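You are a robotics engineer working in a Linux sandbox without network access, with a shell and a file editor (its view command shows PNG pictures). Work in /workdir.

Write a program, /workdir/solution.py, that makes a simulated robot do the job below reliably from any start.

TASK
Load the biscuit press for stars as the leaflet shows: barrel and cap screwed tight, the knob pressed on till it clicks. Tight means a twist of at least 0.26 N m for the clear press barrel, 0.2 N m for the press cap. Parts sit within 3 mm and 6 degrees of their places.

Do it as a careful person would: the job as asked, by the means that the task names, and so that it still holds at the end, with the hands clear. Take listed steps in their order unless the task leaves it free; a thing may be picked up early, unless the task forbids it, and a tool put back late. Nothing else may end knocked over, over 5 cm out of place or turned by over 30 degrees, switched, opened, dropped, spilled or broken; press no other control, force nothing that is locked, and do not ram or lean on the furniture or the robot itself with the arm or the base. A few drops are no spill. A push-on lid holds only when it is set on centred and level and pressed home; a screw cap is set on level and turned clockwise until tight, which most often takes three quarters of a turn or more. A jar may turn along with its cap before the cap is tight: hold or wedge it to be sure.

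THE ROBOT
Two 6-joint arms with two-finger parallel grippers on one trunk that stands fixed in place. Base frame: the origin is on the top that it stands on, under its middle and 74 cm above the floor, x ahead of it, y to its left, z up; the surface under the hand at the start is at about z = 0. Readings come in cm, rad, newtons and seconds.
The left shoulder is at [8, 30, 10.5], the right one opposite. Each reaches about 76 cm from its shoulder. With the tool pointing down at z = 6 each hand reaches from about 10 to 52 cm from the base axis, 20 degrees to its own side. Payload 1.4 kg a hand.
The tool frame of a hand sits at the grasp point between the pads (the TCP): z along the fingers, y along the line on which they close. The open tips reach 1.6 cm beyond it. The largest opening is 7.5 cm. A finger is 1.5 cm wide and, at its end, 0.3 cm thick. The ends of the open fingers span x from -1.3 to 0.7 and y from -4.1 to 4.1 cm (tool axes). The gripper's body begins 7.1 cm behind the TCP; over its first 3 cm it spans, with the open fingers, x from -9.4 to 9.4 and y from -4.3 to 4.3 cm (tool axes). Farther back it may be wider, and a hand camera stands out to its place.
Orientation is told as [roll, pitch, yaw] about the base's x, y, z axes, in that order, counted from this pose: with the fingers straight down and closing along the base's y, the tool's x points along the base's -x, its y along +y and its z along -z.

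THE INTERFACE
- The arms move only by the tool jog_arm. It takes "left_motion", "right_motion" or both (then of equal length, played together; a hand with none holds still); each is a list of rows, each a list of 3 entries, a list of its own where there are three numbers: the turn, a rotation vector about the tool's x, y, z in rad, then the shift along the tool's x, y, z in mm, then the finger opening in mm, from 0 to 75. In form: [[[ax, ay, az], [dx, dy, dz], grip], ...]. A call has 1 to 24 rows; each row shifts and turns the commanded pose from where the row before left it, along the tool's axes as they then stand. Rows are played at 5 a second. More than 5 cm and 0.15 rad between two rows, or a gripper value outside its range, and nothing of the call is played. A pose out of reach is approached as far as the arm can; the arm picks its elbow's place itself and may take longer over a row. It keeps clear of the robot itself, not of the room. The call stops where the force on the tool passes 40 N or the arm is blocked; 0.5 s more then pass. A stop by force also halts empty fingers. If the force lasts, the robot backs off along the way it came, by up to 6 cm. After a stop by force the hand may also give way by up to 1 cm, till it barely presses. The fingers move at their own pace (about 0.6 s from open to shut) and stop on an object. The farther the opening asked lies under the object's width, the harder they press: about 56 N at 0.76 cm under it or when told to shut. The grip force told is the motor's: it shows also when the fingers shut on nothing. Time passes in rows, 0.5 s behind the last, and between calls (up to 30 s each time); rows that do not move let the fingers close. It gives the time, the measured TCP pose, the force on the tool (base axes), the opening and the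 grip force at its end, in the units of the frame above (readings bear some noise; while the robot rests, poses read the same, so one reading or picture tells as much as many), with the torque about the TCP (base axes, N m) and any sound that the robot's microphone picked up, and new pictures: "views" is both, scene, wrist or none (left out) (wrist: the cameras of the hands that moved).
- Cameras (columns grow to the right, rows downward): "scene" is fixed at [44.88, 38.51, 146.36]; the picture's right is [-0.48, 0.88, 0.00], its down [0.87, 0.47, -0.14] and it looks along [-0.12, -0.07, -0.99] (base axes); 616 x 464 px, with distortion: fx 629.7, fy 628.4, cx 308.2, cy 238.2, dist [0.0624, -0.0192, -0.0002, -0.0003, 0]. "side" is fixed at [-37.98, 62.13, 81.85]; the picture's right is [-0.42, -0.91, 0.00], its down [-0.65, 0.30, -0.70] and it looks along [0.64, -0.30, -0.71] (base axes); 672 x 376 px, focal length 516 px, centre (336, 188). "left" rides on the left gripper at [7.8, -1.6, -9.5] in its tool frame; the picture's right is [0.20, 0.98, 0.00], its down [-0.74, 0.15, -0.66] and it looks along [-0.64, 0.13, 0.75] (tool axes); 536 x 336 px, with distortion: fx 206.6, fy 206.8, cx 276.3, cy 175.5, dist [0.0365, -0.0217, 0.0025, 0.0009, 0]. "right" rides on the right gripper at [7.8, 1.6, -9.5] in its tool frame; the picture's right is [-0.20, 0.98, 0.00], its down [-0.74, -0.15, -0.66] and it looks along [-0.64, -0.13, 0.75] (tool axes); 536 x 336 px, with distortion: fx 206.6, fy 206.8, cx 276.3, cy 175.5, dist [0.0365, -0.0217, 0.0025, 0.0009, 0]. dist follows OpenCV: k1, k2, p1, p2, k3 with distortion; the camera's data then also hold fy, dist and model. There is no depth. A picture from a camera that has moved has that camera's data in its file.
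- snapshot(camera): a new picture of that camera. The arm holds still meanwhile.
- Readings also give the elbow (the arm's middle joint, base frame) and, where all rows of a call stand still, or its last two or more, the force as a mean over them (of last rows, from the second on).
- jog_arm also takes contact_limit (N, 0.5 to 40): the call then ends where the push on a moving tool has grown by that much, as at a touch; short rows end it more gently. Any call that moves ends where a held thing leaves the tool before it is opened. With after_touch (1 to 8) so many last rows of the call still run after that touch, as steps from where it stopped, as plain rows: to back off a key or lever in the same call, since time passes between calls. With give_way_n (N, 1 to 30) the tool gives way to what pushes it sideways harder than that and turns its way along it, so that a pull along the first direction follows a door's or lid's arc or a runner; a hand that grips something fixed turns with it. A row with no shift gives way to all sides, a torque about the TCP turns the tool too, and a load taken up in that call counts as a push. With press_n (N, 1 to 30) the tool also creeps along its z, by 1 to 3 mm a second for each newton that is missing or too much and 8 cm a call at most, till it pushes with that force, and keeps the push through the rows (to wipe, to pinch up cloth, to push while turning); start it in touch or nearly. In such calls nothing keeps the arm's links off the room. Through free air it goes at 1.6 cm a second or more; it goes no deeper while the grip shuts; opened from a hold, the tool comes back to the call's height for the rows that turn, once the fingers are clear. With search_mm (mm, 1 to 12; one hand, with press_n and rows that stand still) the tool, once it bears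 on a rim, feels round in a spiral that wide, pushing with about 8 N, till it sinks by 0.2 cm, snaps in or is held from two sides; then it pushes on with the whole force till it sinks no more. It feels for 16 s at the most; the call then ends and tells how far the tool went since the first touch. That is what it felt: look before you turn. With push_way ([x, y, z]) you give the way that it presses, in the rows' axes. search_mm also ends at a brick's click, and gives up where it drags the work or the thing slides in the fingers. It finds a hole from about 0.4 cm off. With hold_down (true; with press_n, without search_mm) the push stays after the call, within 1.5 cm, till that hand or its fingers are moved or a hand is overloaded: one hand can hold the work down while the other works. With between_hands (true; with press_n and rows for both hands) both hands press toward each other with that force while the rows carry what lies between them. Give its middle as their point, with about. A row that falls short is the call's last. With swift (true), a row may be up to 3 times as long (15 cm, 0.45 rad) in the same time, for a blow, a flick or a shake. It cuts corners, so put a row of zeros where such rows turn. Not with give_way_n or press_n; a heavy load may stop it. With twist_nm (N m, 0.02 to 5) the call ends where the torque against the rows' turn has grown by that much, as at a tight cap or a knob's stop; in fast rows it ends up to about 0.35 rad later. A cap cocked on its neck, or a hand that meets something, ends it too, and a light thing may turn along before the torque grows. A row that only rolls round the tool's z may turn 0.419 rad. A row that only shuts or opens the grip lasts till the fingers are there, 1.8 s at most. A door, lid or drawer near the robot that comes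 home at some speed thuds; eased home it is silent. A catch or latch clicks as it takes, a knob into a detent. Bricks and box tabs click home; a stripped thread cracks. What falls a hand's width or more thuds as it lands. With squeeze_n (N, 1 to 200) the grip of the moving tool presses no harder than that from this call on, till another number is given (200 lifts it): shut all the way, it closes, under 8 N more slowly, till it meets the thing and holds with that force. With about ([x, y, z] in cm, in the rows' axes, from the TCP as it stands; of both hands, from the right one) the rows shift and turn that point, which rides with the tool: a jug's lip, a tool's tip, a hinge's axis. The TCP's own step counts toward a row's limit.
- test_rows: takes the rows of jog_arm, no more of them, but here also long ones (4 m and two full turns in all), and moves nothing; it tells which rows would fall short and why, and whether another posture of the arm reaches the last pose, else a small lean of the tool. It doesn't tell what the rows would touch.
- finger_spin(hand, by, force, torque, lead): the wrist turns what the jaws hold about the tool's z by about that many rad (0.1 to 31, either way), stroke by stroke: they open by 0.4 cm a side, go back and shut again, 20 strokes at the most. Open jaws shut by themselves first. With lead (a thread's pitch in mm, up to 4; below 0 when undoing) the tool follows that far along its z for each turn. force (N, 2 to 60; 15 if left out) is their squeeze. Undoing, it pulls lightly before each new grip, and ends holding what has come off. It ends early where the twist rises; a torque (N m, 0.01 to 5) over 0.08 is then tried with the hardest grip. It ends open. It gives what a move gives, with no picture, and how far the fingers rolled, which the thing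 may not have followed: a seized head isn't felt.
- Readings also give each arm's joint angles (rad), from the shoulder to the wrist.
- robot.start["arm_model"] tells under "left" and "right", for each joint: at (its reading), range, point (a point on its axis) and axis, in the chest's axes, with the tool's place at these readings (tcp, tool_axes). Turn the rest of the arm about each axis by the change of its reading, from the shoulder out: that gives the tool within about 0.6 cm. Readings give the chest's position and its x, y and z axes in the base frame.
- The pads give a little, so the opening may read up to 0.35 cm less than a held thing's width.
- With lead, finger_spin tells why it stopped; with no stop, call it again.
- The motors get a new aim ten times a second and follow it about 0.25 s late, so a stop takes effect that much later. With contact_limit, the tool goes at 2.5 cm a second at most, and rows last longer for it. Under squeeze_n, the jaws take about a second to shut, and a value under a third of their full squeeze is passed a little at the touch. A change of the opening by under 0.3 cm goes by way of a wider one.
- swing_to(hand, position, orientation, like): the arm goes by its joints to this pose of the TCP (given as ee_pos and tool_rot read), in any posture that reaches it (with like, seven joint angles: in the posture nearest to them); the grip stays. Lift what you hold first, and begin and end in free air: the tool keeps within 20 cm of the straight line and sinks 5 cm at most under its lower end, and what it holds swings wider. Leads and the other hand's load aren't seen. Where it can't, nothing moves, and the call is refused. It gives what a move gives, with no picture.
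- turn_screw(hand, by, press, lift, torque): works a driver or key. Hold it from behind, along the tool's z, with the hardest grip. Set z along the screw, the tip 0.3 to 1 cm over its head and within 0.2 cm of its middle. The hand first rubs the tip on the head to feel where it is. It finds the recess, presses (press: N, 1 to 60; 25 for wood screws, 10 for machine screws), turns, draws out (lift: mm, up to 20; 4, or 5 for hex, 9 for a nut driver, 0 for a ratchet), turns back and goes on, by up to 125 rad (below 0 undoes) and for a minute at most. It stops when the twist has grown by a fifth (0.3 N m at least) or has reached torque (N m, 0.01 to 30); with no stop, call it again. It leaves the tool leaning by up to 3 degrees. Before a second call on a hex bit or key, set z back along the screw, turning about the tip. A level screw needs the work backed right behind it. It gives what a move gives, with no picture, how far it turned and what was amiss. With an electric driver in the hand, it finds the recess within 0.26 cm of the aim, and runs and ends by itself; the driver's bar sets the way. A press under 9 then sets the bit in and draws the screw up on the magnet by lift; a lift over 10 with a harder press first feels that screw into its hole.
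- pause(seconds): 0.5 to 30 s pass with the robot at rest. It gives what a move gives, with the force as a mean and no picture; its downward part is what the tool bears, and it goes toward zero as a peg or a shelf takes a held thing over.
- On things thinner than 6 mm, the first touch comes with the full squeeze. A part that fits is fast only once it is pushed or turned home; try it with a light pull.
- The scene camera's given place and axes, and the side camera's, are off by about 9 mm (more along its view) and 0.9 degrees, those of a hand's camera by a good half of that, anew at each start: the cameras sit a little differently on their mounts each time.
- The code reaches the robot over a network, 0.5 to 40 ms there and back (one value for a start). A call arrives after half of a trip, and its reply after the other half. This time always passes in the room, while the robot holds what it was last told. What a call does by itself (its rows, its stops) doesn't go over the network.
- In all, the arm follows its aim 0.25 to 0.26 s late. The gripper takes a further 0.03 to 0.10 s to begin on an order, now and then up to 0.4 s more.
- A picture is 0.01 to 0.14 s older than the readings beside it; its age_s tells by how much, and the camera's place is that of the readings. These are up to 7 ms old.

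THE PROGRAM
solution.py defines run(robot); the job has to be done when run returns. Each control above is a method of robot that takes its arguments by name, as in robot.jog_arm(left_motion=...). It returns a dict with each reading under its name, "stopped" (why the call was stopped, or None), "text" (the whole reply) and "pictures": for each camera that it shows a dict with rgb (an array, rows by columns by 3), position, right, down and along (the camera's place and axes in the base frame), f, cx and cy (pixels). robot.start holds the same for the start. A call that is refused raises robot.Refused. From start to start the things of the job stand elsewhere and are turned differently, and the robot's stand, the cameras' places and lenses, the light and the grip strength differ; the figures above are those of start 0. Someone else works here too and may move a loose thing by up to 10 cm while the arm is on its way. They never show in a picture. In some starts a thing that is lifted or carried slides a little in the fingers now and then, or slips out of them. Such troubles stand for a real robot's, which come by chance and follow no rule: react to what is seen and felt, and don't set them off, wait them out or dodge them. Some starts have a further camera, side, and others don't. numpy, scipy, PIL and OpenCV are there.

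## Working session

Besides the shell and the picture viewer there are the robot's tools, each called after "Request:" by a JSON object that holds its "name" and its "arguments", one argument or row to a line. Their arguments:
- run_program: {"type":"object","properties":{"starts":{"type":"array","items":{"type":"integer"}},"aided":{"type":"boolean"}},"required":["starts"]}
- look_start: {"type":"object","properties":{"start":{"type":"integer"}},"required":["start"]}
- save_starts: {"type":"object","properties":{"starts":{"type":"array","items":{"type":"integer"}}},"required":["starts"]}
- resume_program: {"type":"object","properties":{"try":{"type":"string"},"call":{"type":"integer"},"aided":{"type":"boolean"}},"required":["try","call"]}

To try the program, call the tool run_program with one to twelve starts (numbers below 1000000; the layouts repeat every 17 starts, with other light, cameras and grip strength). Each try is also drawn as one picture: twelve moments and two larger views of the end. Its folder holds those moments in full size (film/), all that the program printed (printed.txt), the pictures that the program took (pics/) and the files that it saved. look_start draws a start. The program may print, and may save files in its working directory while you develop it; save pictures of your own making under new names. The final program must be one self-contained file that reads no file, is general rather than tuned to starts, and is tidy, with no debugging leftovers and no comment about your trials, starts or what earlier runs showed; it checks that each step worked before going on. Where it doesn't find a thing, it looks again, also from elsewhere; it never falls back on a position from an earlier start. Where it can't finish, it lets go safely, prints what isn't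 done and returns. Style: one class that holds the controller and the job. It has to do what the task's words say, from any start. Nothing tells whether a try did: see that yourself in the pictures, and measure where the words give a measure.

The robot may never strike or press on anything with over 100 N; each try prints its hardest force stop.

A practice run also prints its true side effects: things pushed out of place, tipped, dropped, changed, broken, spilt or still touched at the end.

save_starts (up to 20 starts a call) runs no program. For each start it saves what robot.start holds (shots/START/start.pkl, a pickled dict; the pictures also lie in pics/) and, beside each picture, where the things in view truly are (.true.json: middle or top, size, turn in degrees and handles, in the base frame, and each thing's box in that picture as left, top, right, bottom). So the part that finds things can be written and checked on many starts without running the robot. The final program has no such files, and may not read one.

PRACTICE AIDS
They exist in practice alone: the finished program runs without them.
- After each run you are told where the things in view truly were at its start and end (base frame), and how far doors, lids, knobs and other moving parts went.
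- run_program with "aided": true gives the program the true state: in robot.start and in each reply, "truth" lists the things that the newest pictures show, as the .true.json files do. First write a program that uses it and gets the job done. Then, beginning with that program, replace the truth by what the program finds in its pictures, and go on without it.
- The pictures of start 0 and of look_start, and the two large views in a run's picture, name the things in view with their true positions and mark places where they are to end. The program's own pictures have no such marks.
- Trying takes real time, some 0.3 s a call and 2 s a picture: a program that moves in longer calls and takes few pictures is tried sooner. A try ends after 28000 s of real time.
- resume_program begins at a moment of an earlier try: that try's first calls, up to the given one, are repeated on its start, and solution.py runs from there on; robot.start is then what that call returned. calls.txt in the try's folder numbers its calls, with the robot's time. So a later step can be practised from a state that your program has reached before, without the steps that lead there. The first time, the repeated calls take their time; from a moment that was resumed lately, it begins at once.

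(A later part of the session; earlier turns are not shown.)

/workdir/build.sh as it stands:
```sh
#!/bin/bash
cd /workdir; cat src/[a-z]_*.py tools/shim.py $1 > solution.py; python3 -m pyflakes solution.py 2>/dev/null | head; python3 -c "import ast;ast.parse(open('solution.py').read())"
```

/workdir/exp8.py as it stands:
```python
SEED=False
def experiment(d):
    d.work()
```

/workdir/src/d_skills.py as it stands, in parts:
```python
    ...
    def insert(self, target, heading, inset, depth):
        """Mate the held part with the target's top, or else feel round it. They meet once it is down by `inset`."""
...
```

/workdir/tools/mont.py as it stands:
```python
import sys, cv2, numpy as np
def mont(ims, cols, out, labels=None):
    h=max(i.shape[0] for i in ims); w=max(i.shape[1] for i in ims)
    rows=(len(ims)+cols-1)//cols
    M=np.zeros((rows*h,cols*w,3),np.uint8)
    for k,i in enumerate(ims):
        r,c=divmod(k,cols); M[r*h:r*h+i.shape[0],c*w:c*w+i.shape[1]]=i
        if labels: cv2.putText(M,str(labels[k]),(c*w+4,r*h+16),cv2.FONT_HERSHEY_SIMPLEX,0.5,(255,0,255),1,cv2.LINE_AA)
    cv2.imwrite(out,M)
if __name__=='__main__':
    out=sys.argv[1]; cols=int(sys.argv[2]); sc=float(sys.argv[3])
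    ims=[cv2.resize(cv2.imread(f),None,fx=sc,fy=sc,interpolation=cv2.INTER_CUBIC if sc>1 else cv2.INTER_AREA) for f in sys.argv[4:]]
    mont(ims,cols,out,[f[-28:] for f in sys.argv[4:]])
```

View /workdir/runs/035_start207/film.png

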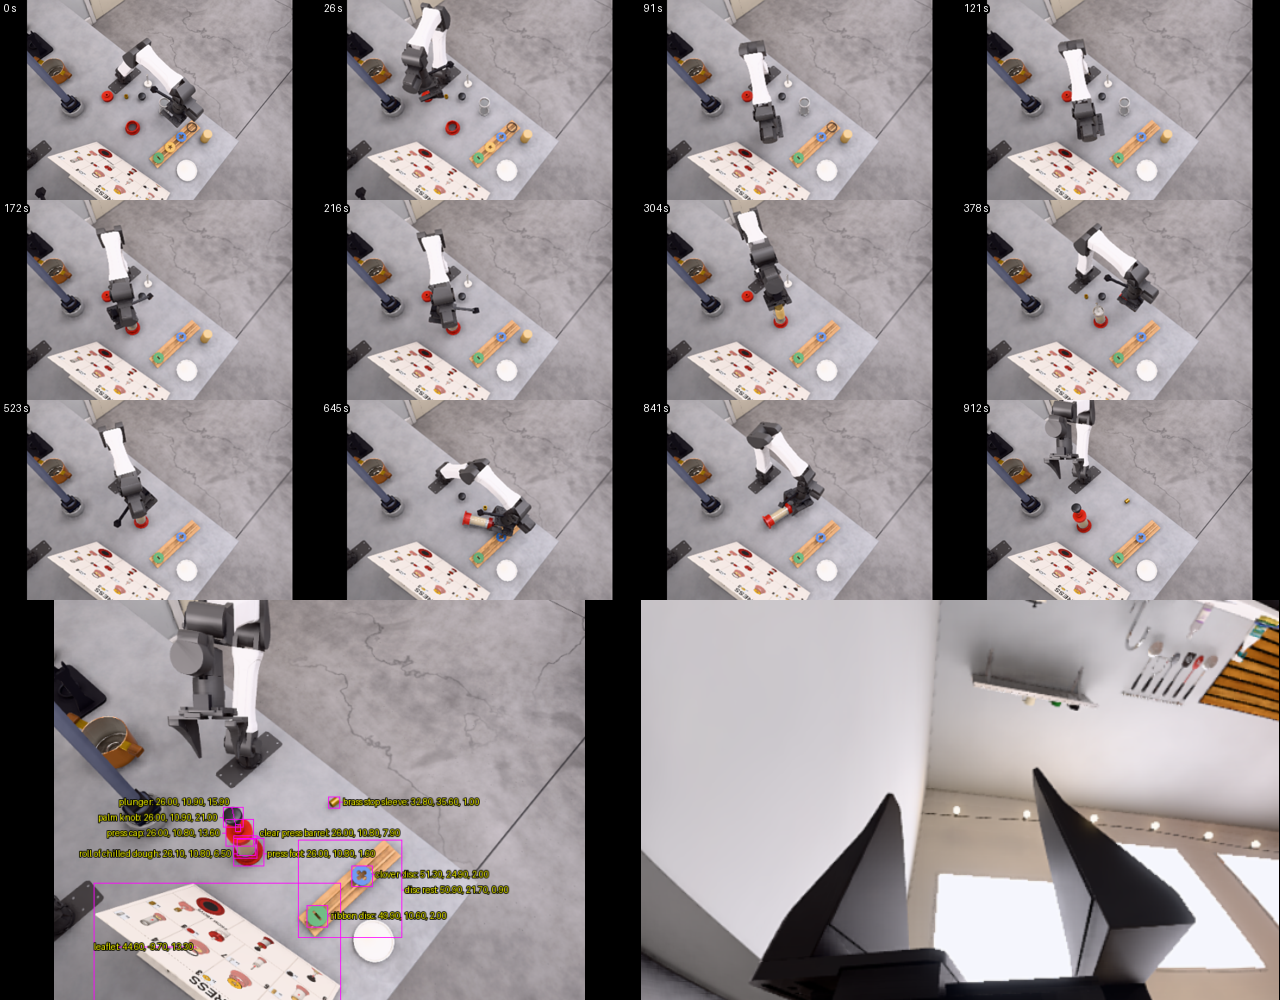

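View /workdir/runs/035_start212/film.png

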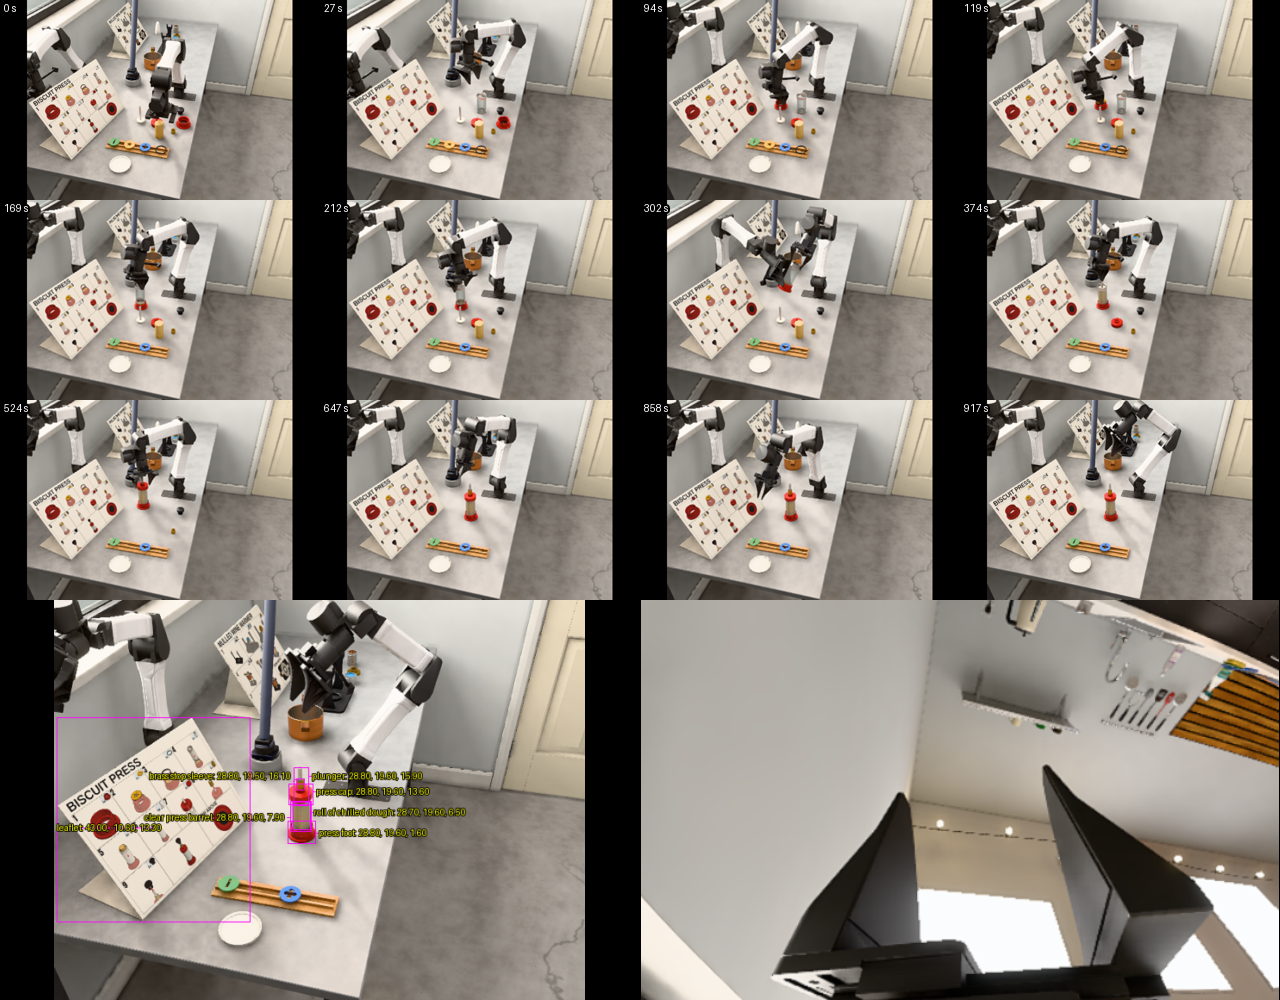

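```bash
cd /workdir; ls runs/035_start212 runs/035_start212/pics | head -30; ls runs/035_start212/pics | tail -150 | grep png | tr '\n' ' '; cat tools/see.py; cat tools/q.py
```

```text
runs/035_start212:
calls.txt
film
film.png
pics
printed.txt
solution.py

runs/035_start212/pics:
000_left.json
000_left.png
000_right.json
000_right.png
000_scene.json
000_scene.png
000_side.json
000_side.png
002_left.json
002_left.png
003_left.json
003_left.png
004_left.json
004_left.png
006_left.json
006_left.png
007_left.json
007_left.png
008_left.json
008_left.png
009_left.json
285_left.png 287_left.png 288_left.png 292_left.png 294_left.png 299_left.png 300_left.png 308_left.png 311_left.png 318_left.png 320_left.png 333_left.png 335_left.png 344_left.png 346_left.png 355_left.png 358_left.png 371_left.png 374_left.png 375_left.png 376_left.png 377_right.png 378_right.png 379_right.png 398_left.png 400_left.png 401_left.png 404_left.png 406_left.png 408_left.png 410_left.png 415_left.png 417_left.png 418_left.png 422_left.png 424_left.png 426_left.png 427_left.png 429_left.png 431_left.png 432_left.png 433_left.png 439_left.png 441_left.png 443_left.png 445_left.png 447_left.png 449_left.png 452_left.png 455_left.png 457_left.png 460_left.png 462_left.png 464_left.png 466_left.png 468_left.png 471_left.png 473_left.png 475_left.png 479_left.png 481_left.png 483_left.png 485_left.png 488_left.png 491_left.png 493_left.png 495_left.png 497_left.png 499_left.png 503_left.png 505_left.png 508_left.png 510_left.png 519_left.png 530_left.png # see.py RUN scale cols calls|all [x0,y0,x1,y1] [raw]: wrist pictures with the filter's overlay
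import sys,pickle,glob; sys.path.insert(0,'/workdir/tools')
exec(''.join(open(f).read() for f in sorted(glob.glob('/workdir/src/[a-z]_*.py'))))
from mont import mont
def load(run):
    L=pickle.load(open(run+'/log.pkl','rb'))
    st=L[0] if 'arm_model' in L[0] and len(L[0].get('pictures') or {})>=3 else pickle.load(open('/workdir/shots/1/start.pkl','rb'))
    return L,BiscuitPress(Record(start=st))
def restore(B,o):
    s=o['snap']; B=B if s['side']=='left' else B.other; B.state=s['state'].copy(); B.joints=s['joints']; B.width=s['width']
    for p in B.parts.values(): p.rest,p.parent=s['parts'].get(p.name,(None,None))
    B.held=next((p for p in B.known() if p.parent=='hand'),None)
    v=B.develop(o['pictures'][s['side']]); v.matched=s['matched']; return B,v,o['pictures'][s['side']]['rgb']
def overlay(B,v,rgb,k,box,raw=False):
    x0,y0,x1,y1=box; im=cv2.resize(rgb[y0:y1,x0:x1,::-1],None,fx=k,fy=k,interpolation=cv2.INTER_CUBIC)
    if not raw:
      for n,s in [(p.name,B.predict(v,B.state,p.name)) for p in B.known()]:
        for u in B.project(s.points)-[x0,y0]: cv2.circle(im,tuple(np.round(((u+.5)*k-.5)*16).astype(int)),9,(0,200,0) if n in v.matched else (255,0,255),-1,cv2.LINE_AA,4)
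    return im
if __name__=='__main__':
    L,B=load(sys.argv[1]); k=float(sys.argv[2]); ok=[i for i,o in enumerate(L) if 'snap' in o and o['snap']['side'] in (o.get('pictures') or {})]
    a=sys.argv[4]; idx=ok if a=='all' else [i for i in ok if int(a.split('-')[0])<=i<=int(a.split('-')[1])] if '-' in a else [min(ok,key=lambda i:abs(i-int(x))) for x in a.split(',')]
    box=list(map(int,sys.argv[5].split(','))) if len(sys.argv)>5 else (0,0,536,336)
    mont([overlay(*restore(B,L[i]),k,box,len(sys.argv)>6) for i in idx],int(sys.argv[3]),'/workdir/out/m.png',idx)
# q.py RUN a b : joints and poses of calls a..b
import sys; sys.path.insert(0,'/workdir/tools')
from see import *
np.set_printoptions(precision=2,suppress=True,linewidth=220)
L,B=load(sys.argv[1])
for i in range(int(sys.argv[2]),min(len(L),int(sys.argv[3])+1)):
    o=L[i]
    if o['call']!='jog_arm': print(i,o['call']); continue
    side='left' if 'left_motion' in o['kw'] else 'right'; A=B if side=='left' else B.other
    if 'snap' in o and o['snap']['side'] in o['pictures']: restore(B,o)
    q=np.array(o[side+'_joint angles'])[JOINTS]; T=A.tool(q)
    ex=[l[:110] for l in o['text'].split('\n') if not l.startswith(('left','right','chest','time_s','pictures','truth','stops so far','hardest press'))]
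    print(i,side[0],q,T[:3,3].round(1),'t%.0f'%(np.arccos(-T[2,2])/DEG),'w',o[side+'_grip_width'],'n',len(o['kw'][side+'_motion']),'F',np.round(o[side+'_ft_force']),'P' if o.get('pictures') else '',ex or '')
```

```bash
cd /workdir; cat tools/mont.py; cat > tools/raw.py <<'E'
# raw.py RUN a b cols scale: the saved pictures a..b
import sys,glob,cv2,os; sys.path.insert(0,'/workdir/tools')
from mont import mont
fs=[f for f in sorted(glob.glob(sys.argv[1]+'/pics/*_left.png')) if int(sys.argv[2])<=int(os.path.basename(f)[:3])<=int(sys.argv[3])]
k=float(sys.argv[5])
mont([cv2.resize(cv2.imread(f),None,fx=k,fy=k,interpolation=cv2.INTER_AREA if k<1 else cv2.INTER_CUBIC) for f in fs],int(sys.argv[4]),'/workdir/out/m.png',[os.path.basename(f)[:3] for f in fs])
E
python3 tools/raw.py runs/035_start212 426 468 4 0.7; cat runs/035_start212/pics/433_left.json | head -c 600; sed -n 420,483p runs/035_start212/calls.txt | tr '\n' ';'
```

```text
import sys, cv2, numpy as np
def mont(ims, cols, out, labels=None):
    h=max(i.shape[0] for i in ims); w=max(i.shape[1] for i in ims)
    rows=(len(ims)+cols-1)//cols
    M=np.zeros((rows*h,cols*w,3),np.uint8)
    for k,i in enumerate(ims):
        r,c=divmod(k,cols); M[r*h:r*h+i.shape[0],c*w:c*w+i.shape[1]]=i
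        if labels: cv2.putText(M,str(labels[k]),(c*w+4,r*h+16),cv2.FONT_HERSHEY_SIMPLEX,0.5,(255,0,255),1,cv2.LINE_AA)
    cv2.imwrite(out,M)
if __name__=='__main__':
    out=sys.argv[1]; cols=int(sys.argv[2]); sc=float(sys.argv[3])
    ims=[cv2.resize(cv2.imread(f),None,fx=sc,fy=sc,interpolation=cv2.INTER_CUBIC if sc>1 else cv2.INTER_AREA) for f in sys.argv[4:]]
    mont(ims,cols,out,[f[-28:] for f in sys.argv[4:]])
{"position": [14.99, 25.03, 8.13], "right": [-0.7992, 0.5893, -0.1186], "down": [0.1401, 0.3745, 0.9166], "along": [0.5846, 0.7159, -0.3818], "f": 206.6, "cx": 276.3, "cy": 175.5, "fy": 206.8, "dist": [0.0365, -0.0217, 0.0025, 0.0009, 0], "model": "radial", "age_s": 0.042}420 717.9 s test_rows;421 722.1 s jog_arm;422 724.2 s test_rows;423 728.5 s jog_arm;424 728.6 s test_rows;425 733.2 s jog_arm;426 744.4 s test_rows;427 748.5 s jog_arm;428 748.7 s test_rows;429 753.3 s jog_arm;430 762.3 s test_rows;431 767.7 s jog_arm;432 769.3 s jog_arm;433 769.4 s test_rows;434 774.7 s jog_arm;435 782.4 s test_rows;436 786.4 s jog_arm;437 786.7 s test_rows;438 791.9 s jog_arm;439 802.3 s test_rows;440 807.8 s jog_arm;441 808.9 s jog_arm;442 809.0 s test_rows;443 813.3 s jog_arm;444 819.3 s test_rows;445 824.0 s jog_arm;446 824.1 s test_rows;447 828.1 s jog_arm;448 839.5 s test_rows;449 843.8 s jog_arm;450 844.0 s test_rows;451 846.9 s jog_arm;452 858.2 s test_rows;453 863.9 s jog_arm;454 865.0 s jog_arm;455 865.1 s test_rows;456 869.2 s jog_arm;457 877.5 s test_rows;458 883.2 s jog_arm;459 886.6 s jog_arm;460 886.7 s test_rows;461 889.6 s jog_arm;462 894.6 s test_rows;463 894.7 s test_rows;464 894.8 s test_rows;465 894.9 s test_rows;466 895.0 s test_rows;467 895.1 s test_rows;468 895.2 s test_rows;469 900.9 s jog_arm;470 902.9 s jog_arm;471 903.0 s test_rows;472 903.1 s test_rows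;473 903.2 s test_rows;474 903.2 s test_rows;475 903.3 s test_rows;476 903.4 s test_rows;477 903.4 s test_rows;478 903.5 s test_rows;479 903.6 s test_rows;480 905.4 s jog_arm;481 911.8 s jog_arm;482 913.0 s jog_arm;483 916.8 s jog_arm;
```

View /workdir/out/m.png

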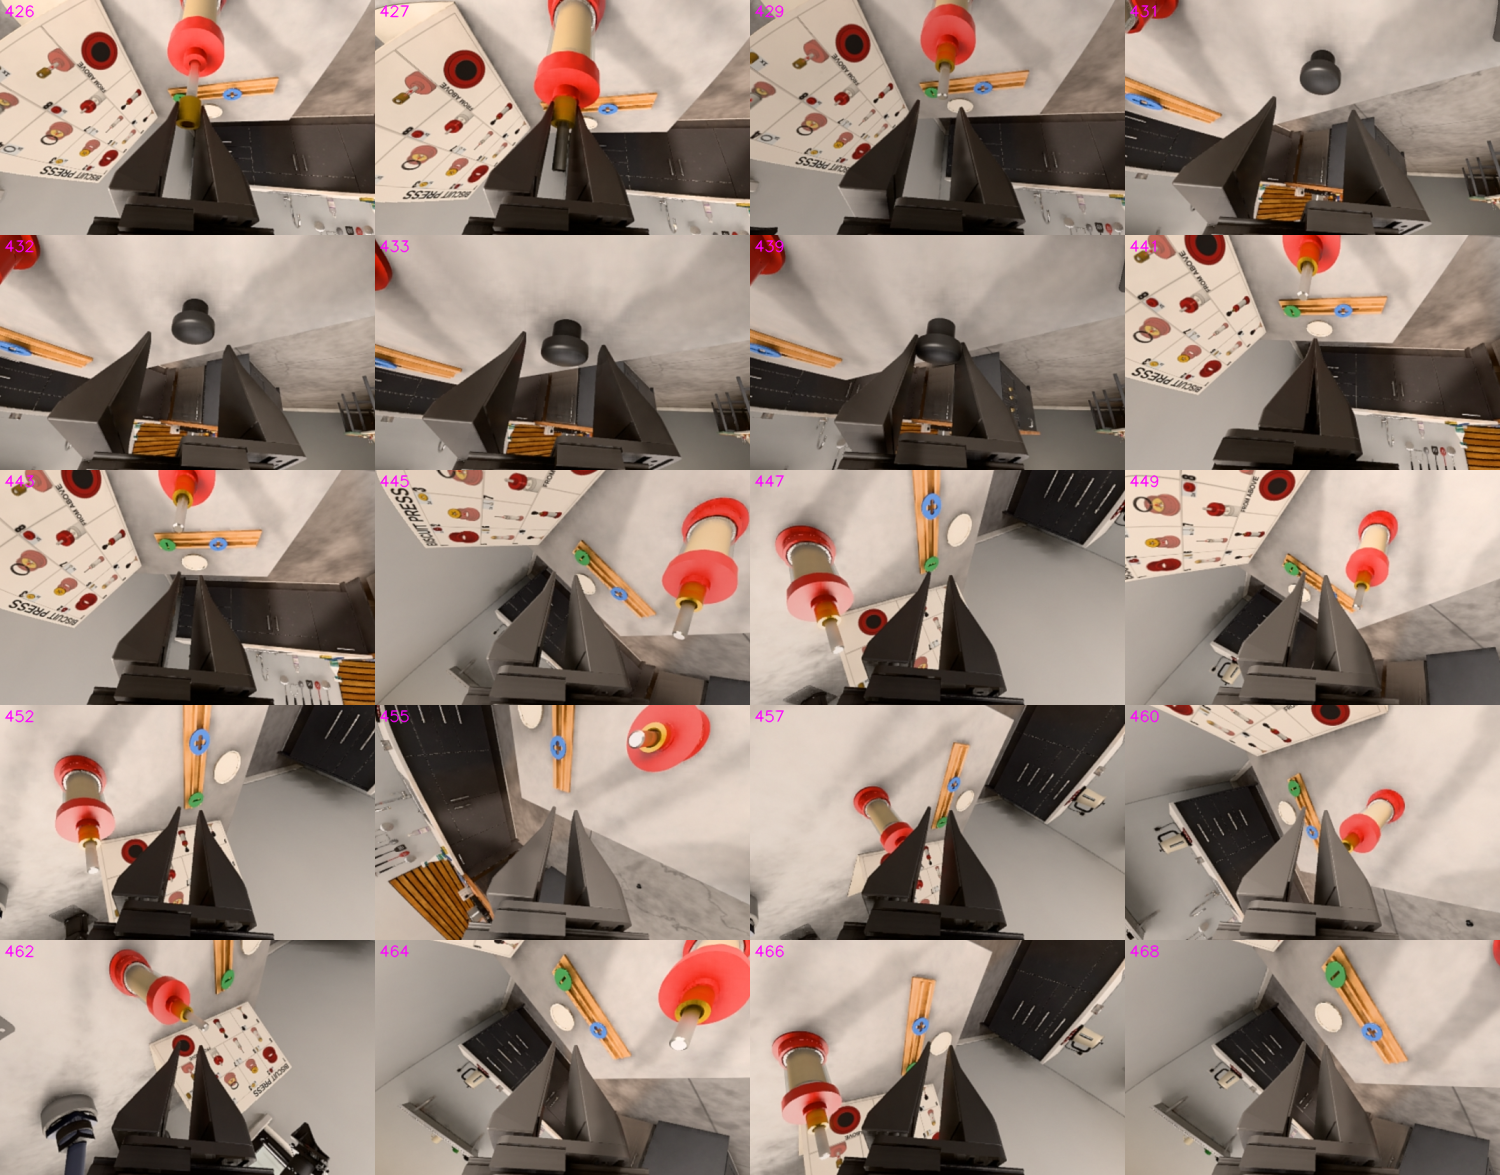

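```bash
cd /workdir; ls runs/035_start207/pics | grep left.png | tail -90 | cut -c1-3 | tr '\n' ' '; python3 tools/raw.py runs/035_start207 425 490 4 0.7
```

```text
364 373 375 384 387 388 389 412 414 415 418 420 421 423 433 435 436 439 441 442 447 450 452 455 457 459 460 468 475 477 478 481 483 484 488 492 494 496 497 506 514 519 521 522 524 526 527 530 535 537 538 539 541 543 545 547 550 551 554 555 557 559 561 563 565 568 570 572 574 576 577 581 588 591 592 595 597 598 602 611 613 614 619 623 625 627 628 632 634 638 
```

View /workdir/out/m.png

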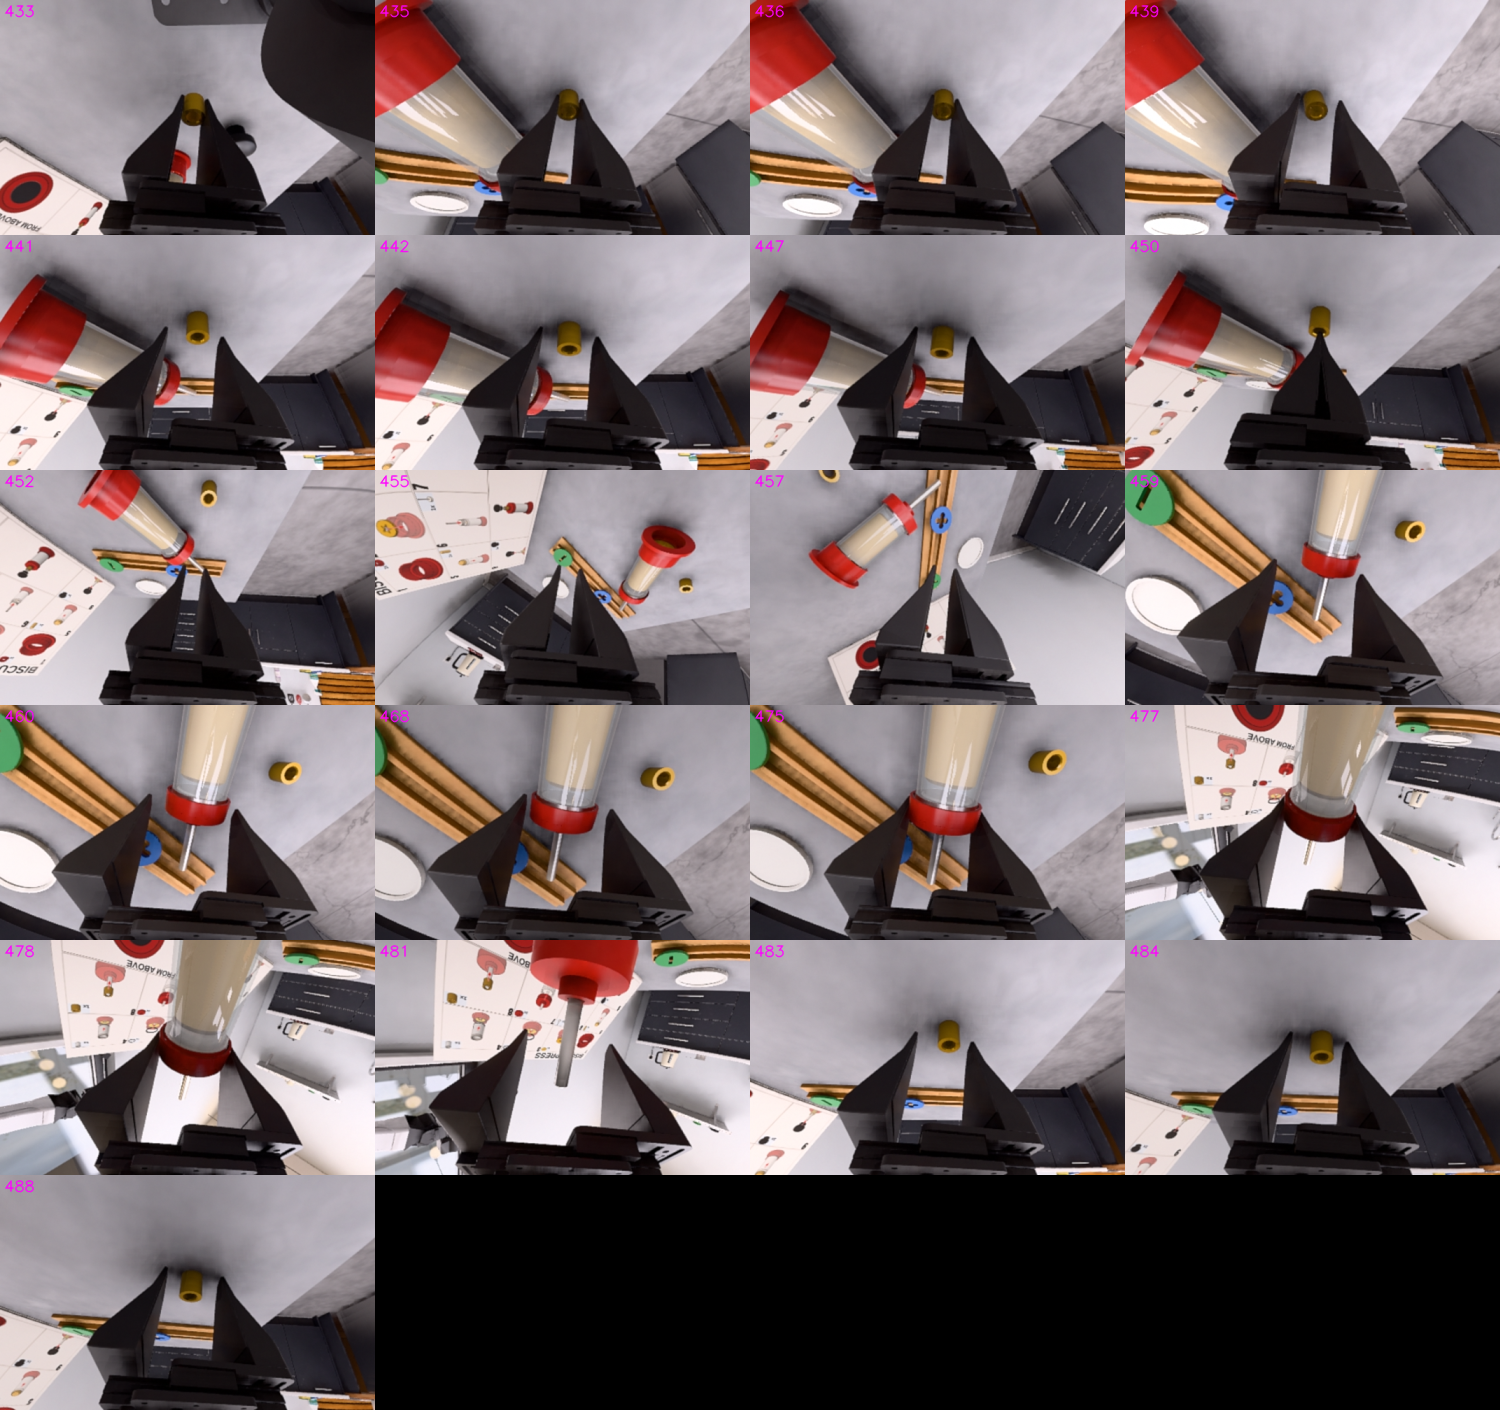

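```bash
cd /workdir; python3 tools/raw.py runs/035_start207 384 433 4 0.7; cp out/m.png out/m1.png;  python3 tools/raw.py runs/035_start207 490 575 6 0.47
```

```text
(no output)
```

View /workdir/out/m1.png

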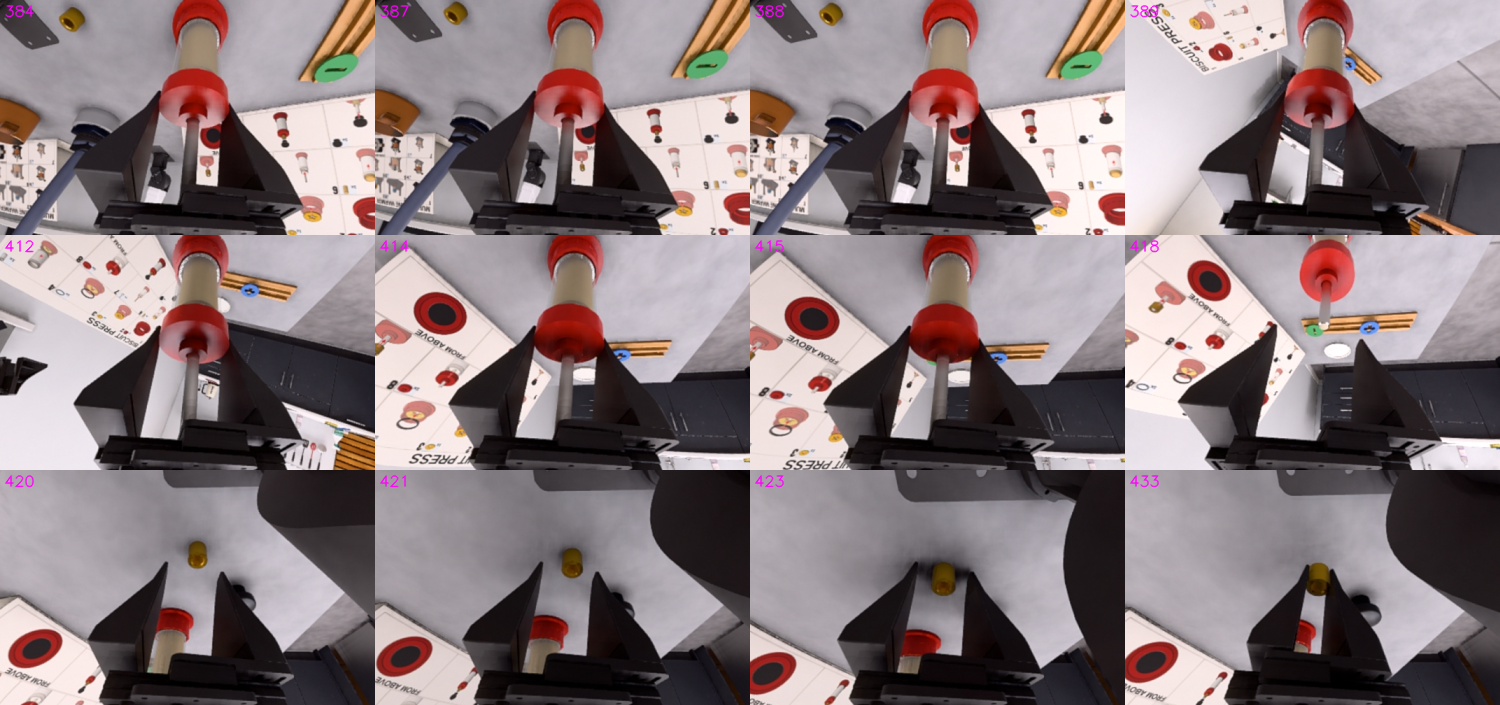

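View /workdir/out/m.png

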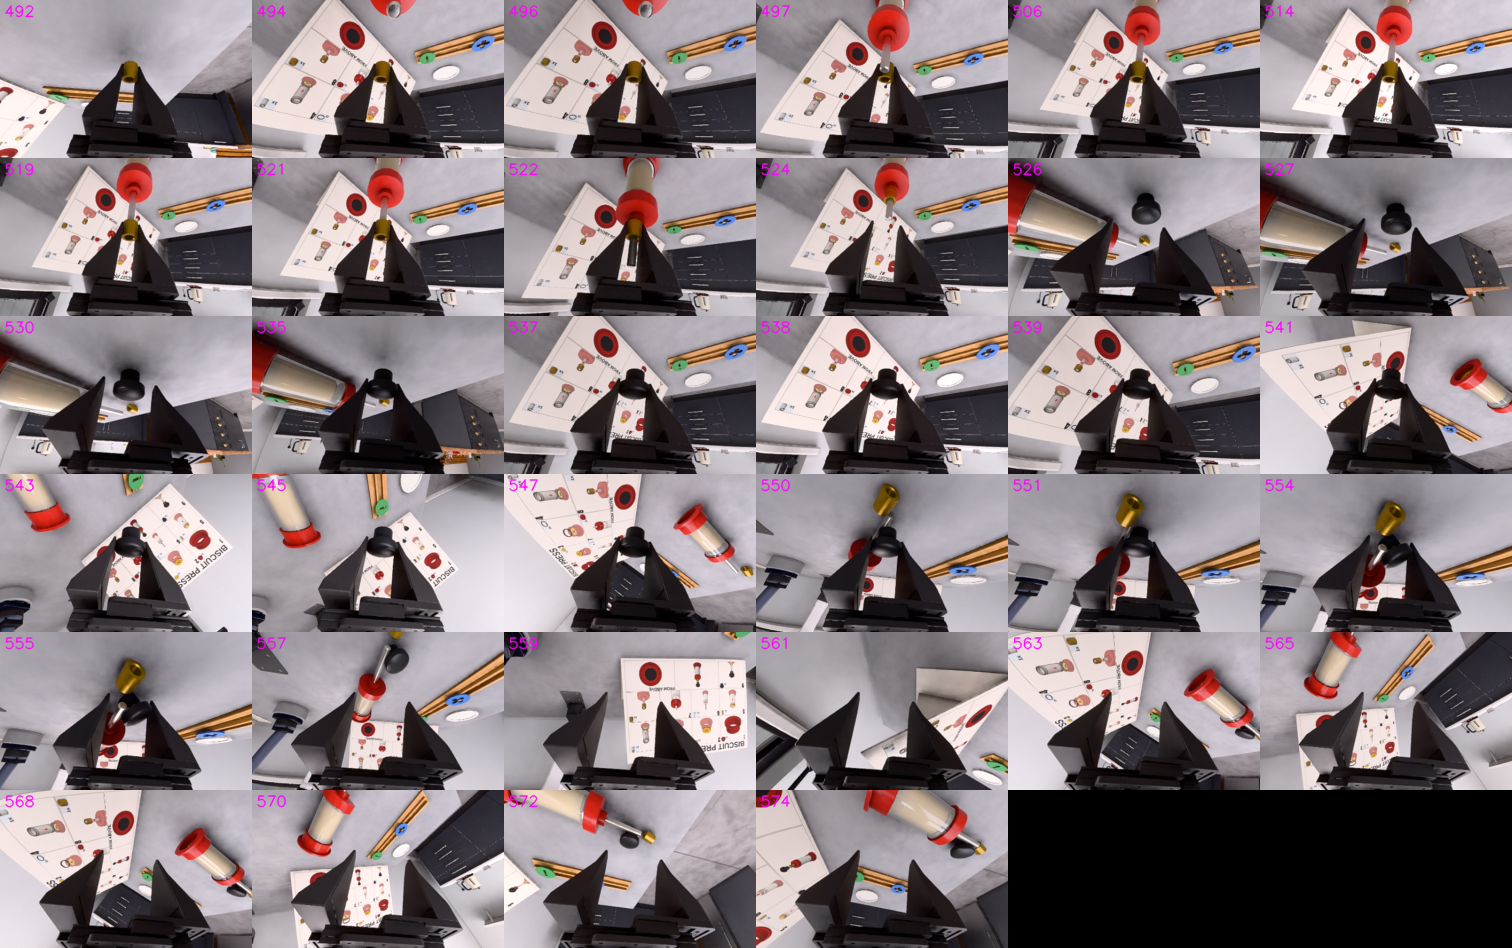

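```bash
cd /workdir; ./build.sh exp8.py
```

```text
(no output)
```

Request:
{"name": "run_program", "arguments": {
  "starts": [207,212,205,206],
  "aided": true
}}

```text
start 207: the program ran to its end; ended at 702 s after 489 calls; force stops 0; side effects: none; picture: runs/036_start207/film.png
truly, at the start (base frame, cm): press foot middle [30.0, 12.9, 1.6], turned -160.0 degrees; star disc middle [50.6, 18.0, 2.0], turned 175.0 degrees; sealing ring middle [51.9, 32.7, 2.0], turned 175.0 degrees; roll of chilled dough middle [60.0, 32.7, 4.5], turned 75.0 degrees; plunger middle [18.0, 36.5, 5.0], turned 176.0 degrees; brass stop sleeve middle [15.1, 22.8, 1.1], turned -166.0 degrees; clear press barrel middle [35.5, 30.4, 5.5], turned -6.0 degrees; press cap middle [7.6, 16.1, 1.4], turned 8.0 degrees; palm knob middle [21.6, 28.2, 1.7], turned -177.0 degrees; clover disc middle [51.2, 25.4, 2.0], turned 175.0 degrees; disc rest middle [50.9, 21.7, 0.9], turned 85.0 degrees; leaflet middle [44.6, -9.7, 13.3], turned -170.0 degrees; ribbon disc middle [49.9, 10.6, 2.0], turned 175.0 degrees; dough dish middle [63.0, 15.5, 0.5], turned -180.0 degrees
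truly, at the end (base frame, cm): press foot middle [28.2, 20.3, 1.6], turned 52.0 degrees; star disc middle [28.2, 20.2, 1.8], turned 79.0 degrees; sealing ring middle [28.2, 20.2, 2.2], turned -122.0 degrees; roll of chilled dough middle [28.2, 20.3, 6.5], turned -100.0 degrees; plunger middle [28.2, 20.3, 15.9], turned -46.0 degrees; brass stop sleeve middle [28.3, 20.3, 16.1], turned 177.0 degrees; clear press barrel middle [28.2, 20.3, 7.9], turned 161.0 degrees; press cap middle [28.2, 20.3, 13.6], turned -73.0 degrees; palm knob middle [28.2, 20.3, 21.0], turned -142.0 degrees; leaflet middle [44.6, -9.7, 13.3], turned -170.0 degrees; ribbon disc middle [49.9, 10.6, 2.0], turned 175.0 degrees
Trying the barrel again because the barrel slipped out of the fingers.
The barrel is tight, by a twist of 0.64 N m.
The cap is tight, by a twist of 0.57 N m.
The knob has clicked.
The press is loaded for stars.

start 212: the program ran to its end; ended at 848 s after 546 calls; force stops 0; side effects: none; picture: runs/036_start212/film.png
truly, at the start (base frame, cm): press foot middle [30.6, 37.3, 1.6], turned -10.0 degrees; star disc middle [52.2, 16.1, 2.0], turned -179.0 degrees; sealing ring middle [52.0, 30.9, 2.0], turned -179.0 degrees; roll of chilled dough middle [42.0, 27.5, 4.5], turned 69.0 degrees; plunger middle [33.6, 15.5, 5.0], turned -92.0 degrees; brass stop sleeve middle [38.0, 33.5, 1.1], turned -52.0 degrees; clear press barrel middle [23.1, 24.0, 5.5], turned -167.0 degrees; press cap middle [33.7, 24.1, 1.4], turned -173.0 degrees; palm knob middle [22.2, 34.0, 1.7], turned -81.0 degrees; clover disc middle [52.1, 23.5, 2.0], turned -179.0 degrees; disc rest middle [52.1, 19.8, 0.9], turned 91.0 degrees; leaflet middle [43.0, -10.6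, 13.3], turned 167.0 degrees; ribbon disc middle [52.3, 8.7, 2.0], turned -179.0 degrees; dough dish middle [63.0, 15.5, 0.5], turned -180.0 degrees
truly, at the end (base frame, cm): press foot middle [28.4, 19.9, 1.6], turned -111.0 degrees; star disc middle [28.4, 19.9, 1.8], turned -152.0 degrees; sealing ring middle [28.4, 19.8, 2.2], turned 155.0 degrees; roll of chilled dough middle [28.3, 19.9, 6.5], turned -6.0 degrees; plunger middle [28.3, 19.9, 15.9], turned -142.0 degrees; brass stop sleeve middle [28.4, 19.9, 16.1], turned -89.0 degrees; clear press barrel middle [28.4, 19.9, 7.9], turned 126.0 degrees; press cap middle [28.4, 19.9, 13.6], turned 119.0 degrees; palm knob middle [28.3, 19.9, 21.0], turned -89.0 degrees; leaflet middle [43.0, -10.6, 13.3], turned 167.0 degrees
Trying the foot again because the foot slipped out of the fingers.
Trying the ring again because the ring does not lie flat in the foot.
Trying the ring again because the ring does not lie flat in the foot.
The barrel is tight, by a twist of 0.56 N m.
Trying the plunger again because the plunger slipped out of the fingers.
Trying the plunger again because the plunger slipped out of the fingers.
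The cap is tight, by a twist of 0.55 N m.
Trying the knob again because the knob slipped out of the fingers.
Trying the knob again because the foot is not where it was.
Trying the knob again because the foot is not where it was.
The knob has clicked.
The press is loaded for stars.

start 205: the program ran to its end; ended at 639 s after 421 calls; force stops 0; side effects: none; picture: runs/036_start205/film.png
truly, at the start (base frame, cm): press foot middle [36.0, 27.3, 1.6], turned -130.0 degrees; star disc middle [50.0, 19.6, 2.0], turned 178.0 degrees; sealing ring middle [50.5, 34.3, 2.0], turned 178.0 degrees; roll of chilled dough middle [66.8, 1.9, 4.5], turned -164.0 degrees; plunger middle [24.8, 30.7, 5.0], turned -170.0 degrees; brass stop sleeve middle [33.3, 35.7, 1.1], turned -46.0 degrees; clear press barrel middle [21.7, 22.5, 5.5], turned -151.0 degrees; press cap middle [33.5, 8.9, 1.4], turned 53.0 degrees; palm knob middle [12.4, 18.6, 1.7], turned -52.0 degrees; clover disc middle [50.3, 26.9, 2.0], turned 178.0 degrees; disc rest middle [50.2, 23.3, 0.9], turned 88.0 degrees; leaflet middle [39.8, -13.1, 13.3], turned -168.0 degrees; ribbon disc middle [49.8, 12.2, 2.0], turned 178.0 degrees; dough dish middle [63.0, 15.5, 0.5], turned -180.0 degrees
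truly, at the end (base frame, cm): press foot middle [28.8, 19.6, 1.6], turned -158.0 degrees; star disc middle [28.7, 19.6, 1.8], turned -107.0 degrees; sealing ring middle [28.7, 19.6, 2.2], turned 150.0 degrees; roll of chilled dough middle [28.7, 19.7, 6.5], turned -108.0 degrees; plunger middle [28.7, 19.7, 15.9], turned -163.0 degrees; brass stop sleeve middle [28.8, 19.7, 16.1], turned -89.0 degrees; clear press barrel middle [28.8, 19.6, 7.9], turned -122.0 degrees; press cap middle [28.8, 19.6, 13.6], turned 128.0 degrees; palm knob middle [28.7, 19.7, 21.0], turned -51.0 degrees; leaflet middle [39.8, -13.1, 13.3], turned -168.0 degrees; ribbon disc middle [49.8, 12.1, 2.0], turned 178.0 degrees
The barrel is tight, by a twist of 0.59 N m.
The cap is tight, by a twist of 0.58 N m.
The knob has clicked.
The press is loaded for stars.

start 206: the program ran to its end; ended at 678 s after 344 calls; force stops 0; side effects: none; picture: runs/036_start206/film.png
truly, at the start (base frame, cm): press foot middle [34.9, 27.2, 1.6], turned 87.0 degrees; star disc middle [50.5, 20.2, 2.0], turned 177.0 degrees; sealing ring middle [51.2, 35.0, 2.0], turned 177.0 degrees; roll of chilled dough middle [67.6, 6.9, 4.5], turned 87.0 degrees; plunger middle [16.2, 17.6, 5.0], turned 37.0 degrees; brass stop sleeve middle [26.8, 31.3, 1.1], turned 95.0 degrees; clear press barrel middle [31.7, 16.3, 5.5], turned -22.0 degrees; press cap middle [20.6, 38.2, 1.4], turned 57.0 degrees; palm knob middle [26.0, 8.0, 1.7], turned -10.0 degrees; clover disc middle [50.8, 27.6, 2.0], turned 177.0 degrees; disc rest middle [50.7, 23.9, 0.9], turned 87.0 degrees; leaflet middle [33.2, -10.0, 13.3], turned -170.0 degrees; ribbon disc middle [50.2, 12.8, 2.0], turned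 177.0 degrees; dough dish middle [63.0, 15.5, 0.5], turned -180.0 degrees
truly, at the end (base frame, cm): press foot middle [36.4, 32.4, 1.6], turned -45.0 degrees; star disc middle [36.4, 32.5, 1.8], turned 127.0 degrees; sealing ring middle [36.4, 32.4, 2.2], turned -37.0 degrees; roll of chilled dough middle [36.3, 32.3, 6.5], turned 108.0 degrees; plunger middle [33.5, 11.6, 1.4], turned 29.0 degrees; brass stop sleeve middle [26.8, 31.3, 1.1], turned 95.0 degrees; clear press barrel middle [36.4, 32.4, 7.9], turned -131.0 degrees; press cap middle [20.6, 38.2, 1.4], turned 57.0 degrees; palm knob middle [26.0, 8.0, 1.7], turned -10.0 degrees; leaflet middle [33.2, -10.0, 13.3], turned -170.0 degrees
Trying the ring again because the ring does not lie flat in the foot.
The barrel is tight, by a twist of 0.57 N m.
Trying the dough again because the dough slipped out of the fingers.
Trying the plunger again because the plunger slipped out of the fingers.
Stopped because the foot is nowhere to be seen. Not done: plunger, cap, sleeve, knob.
```

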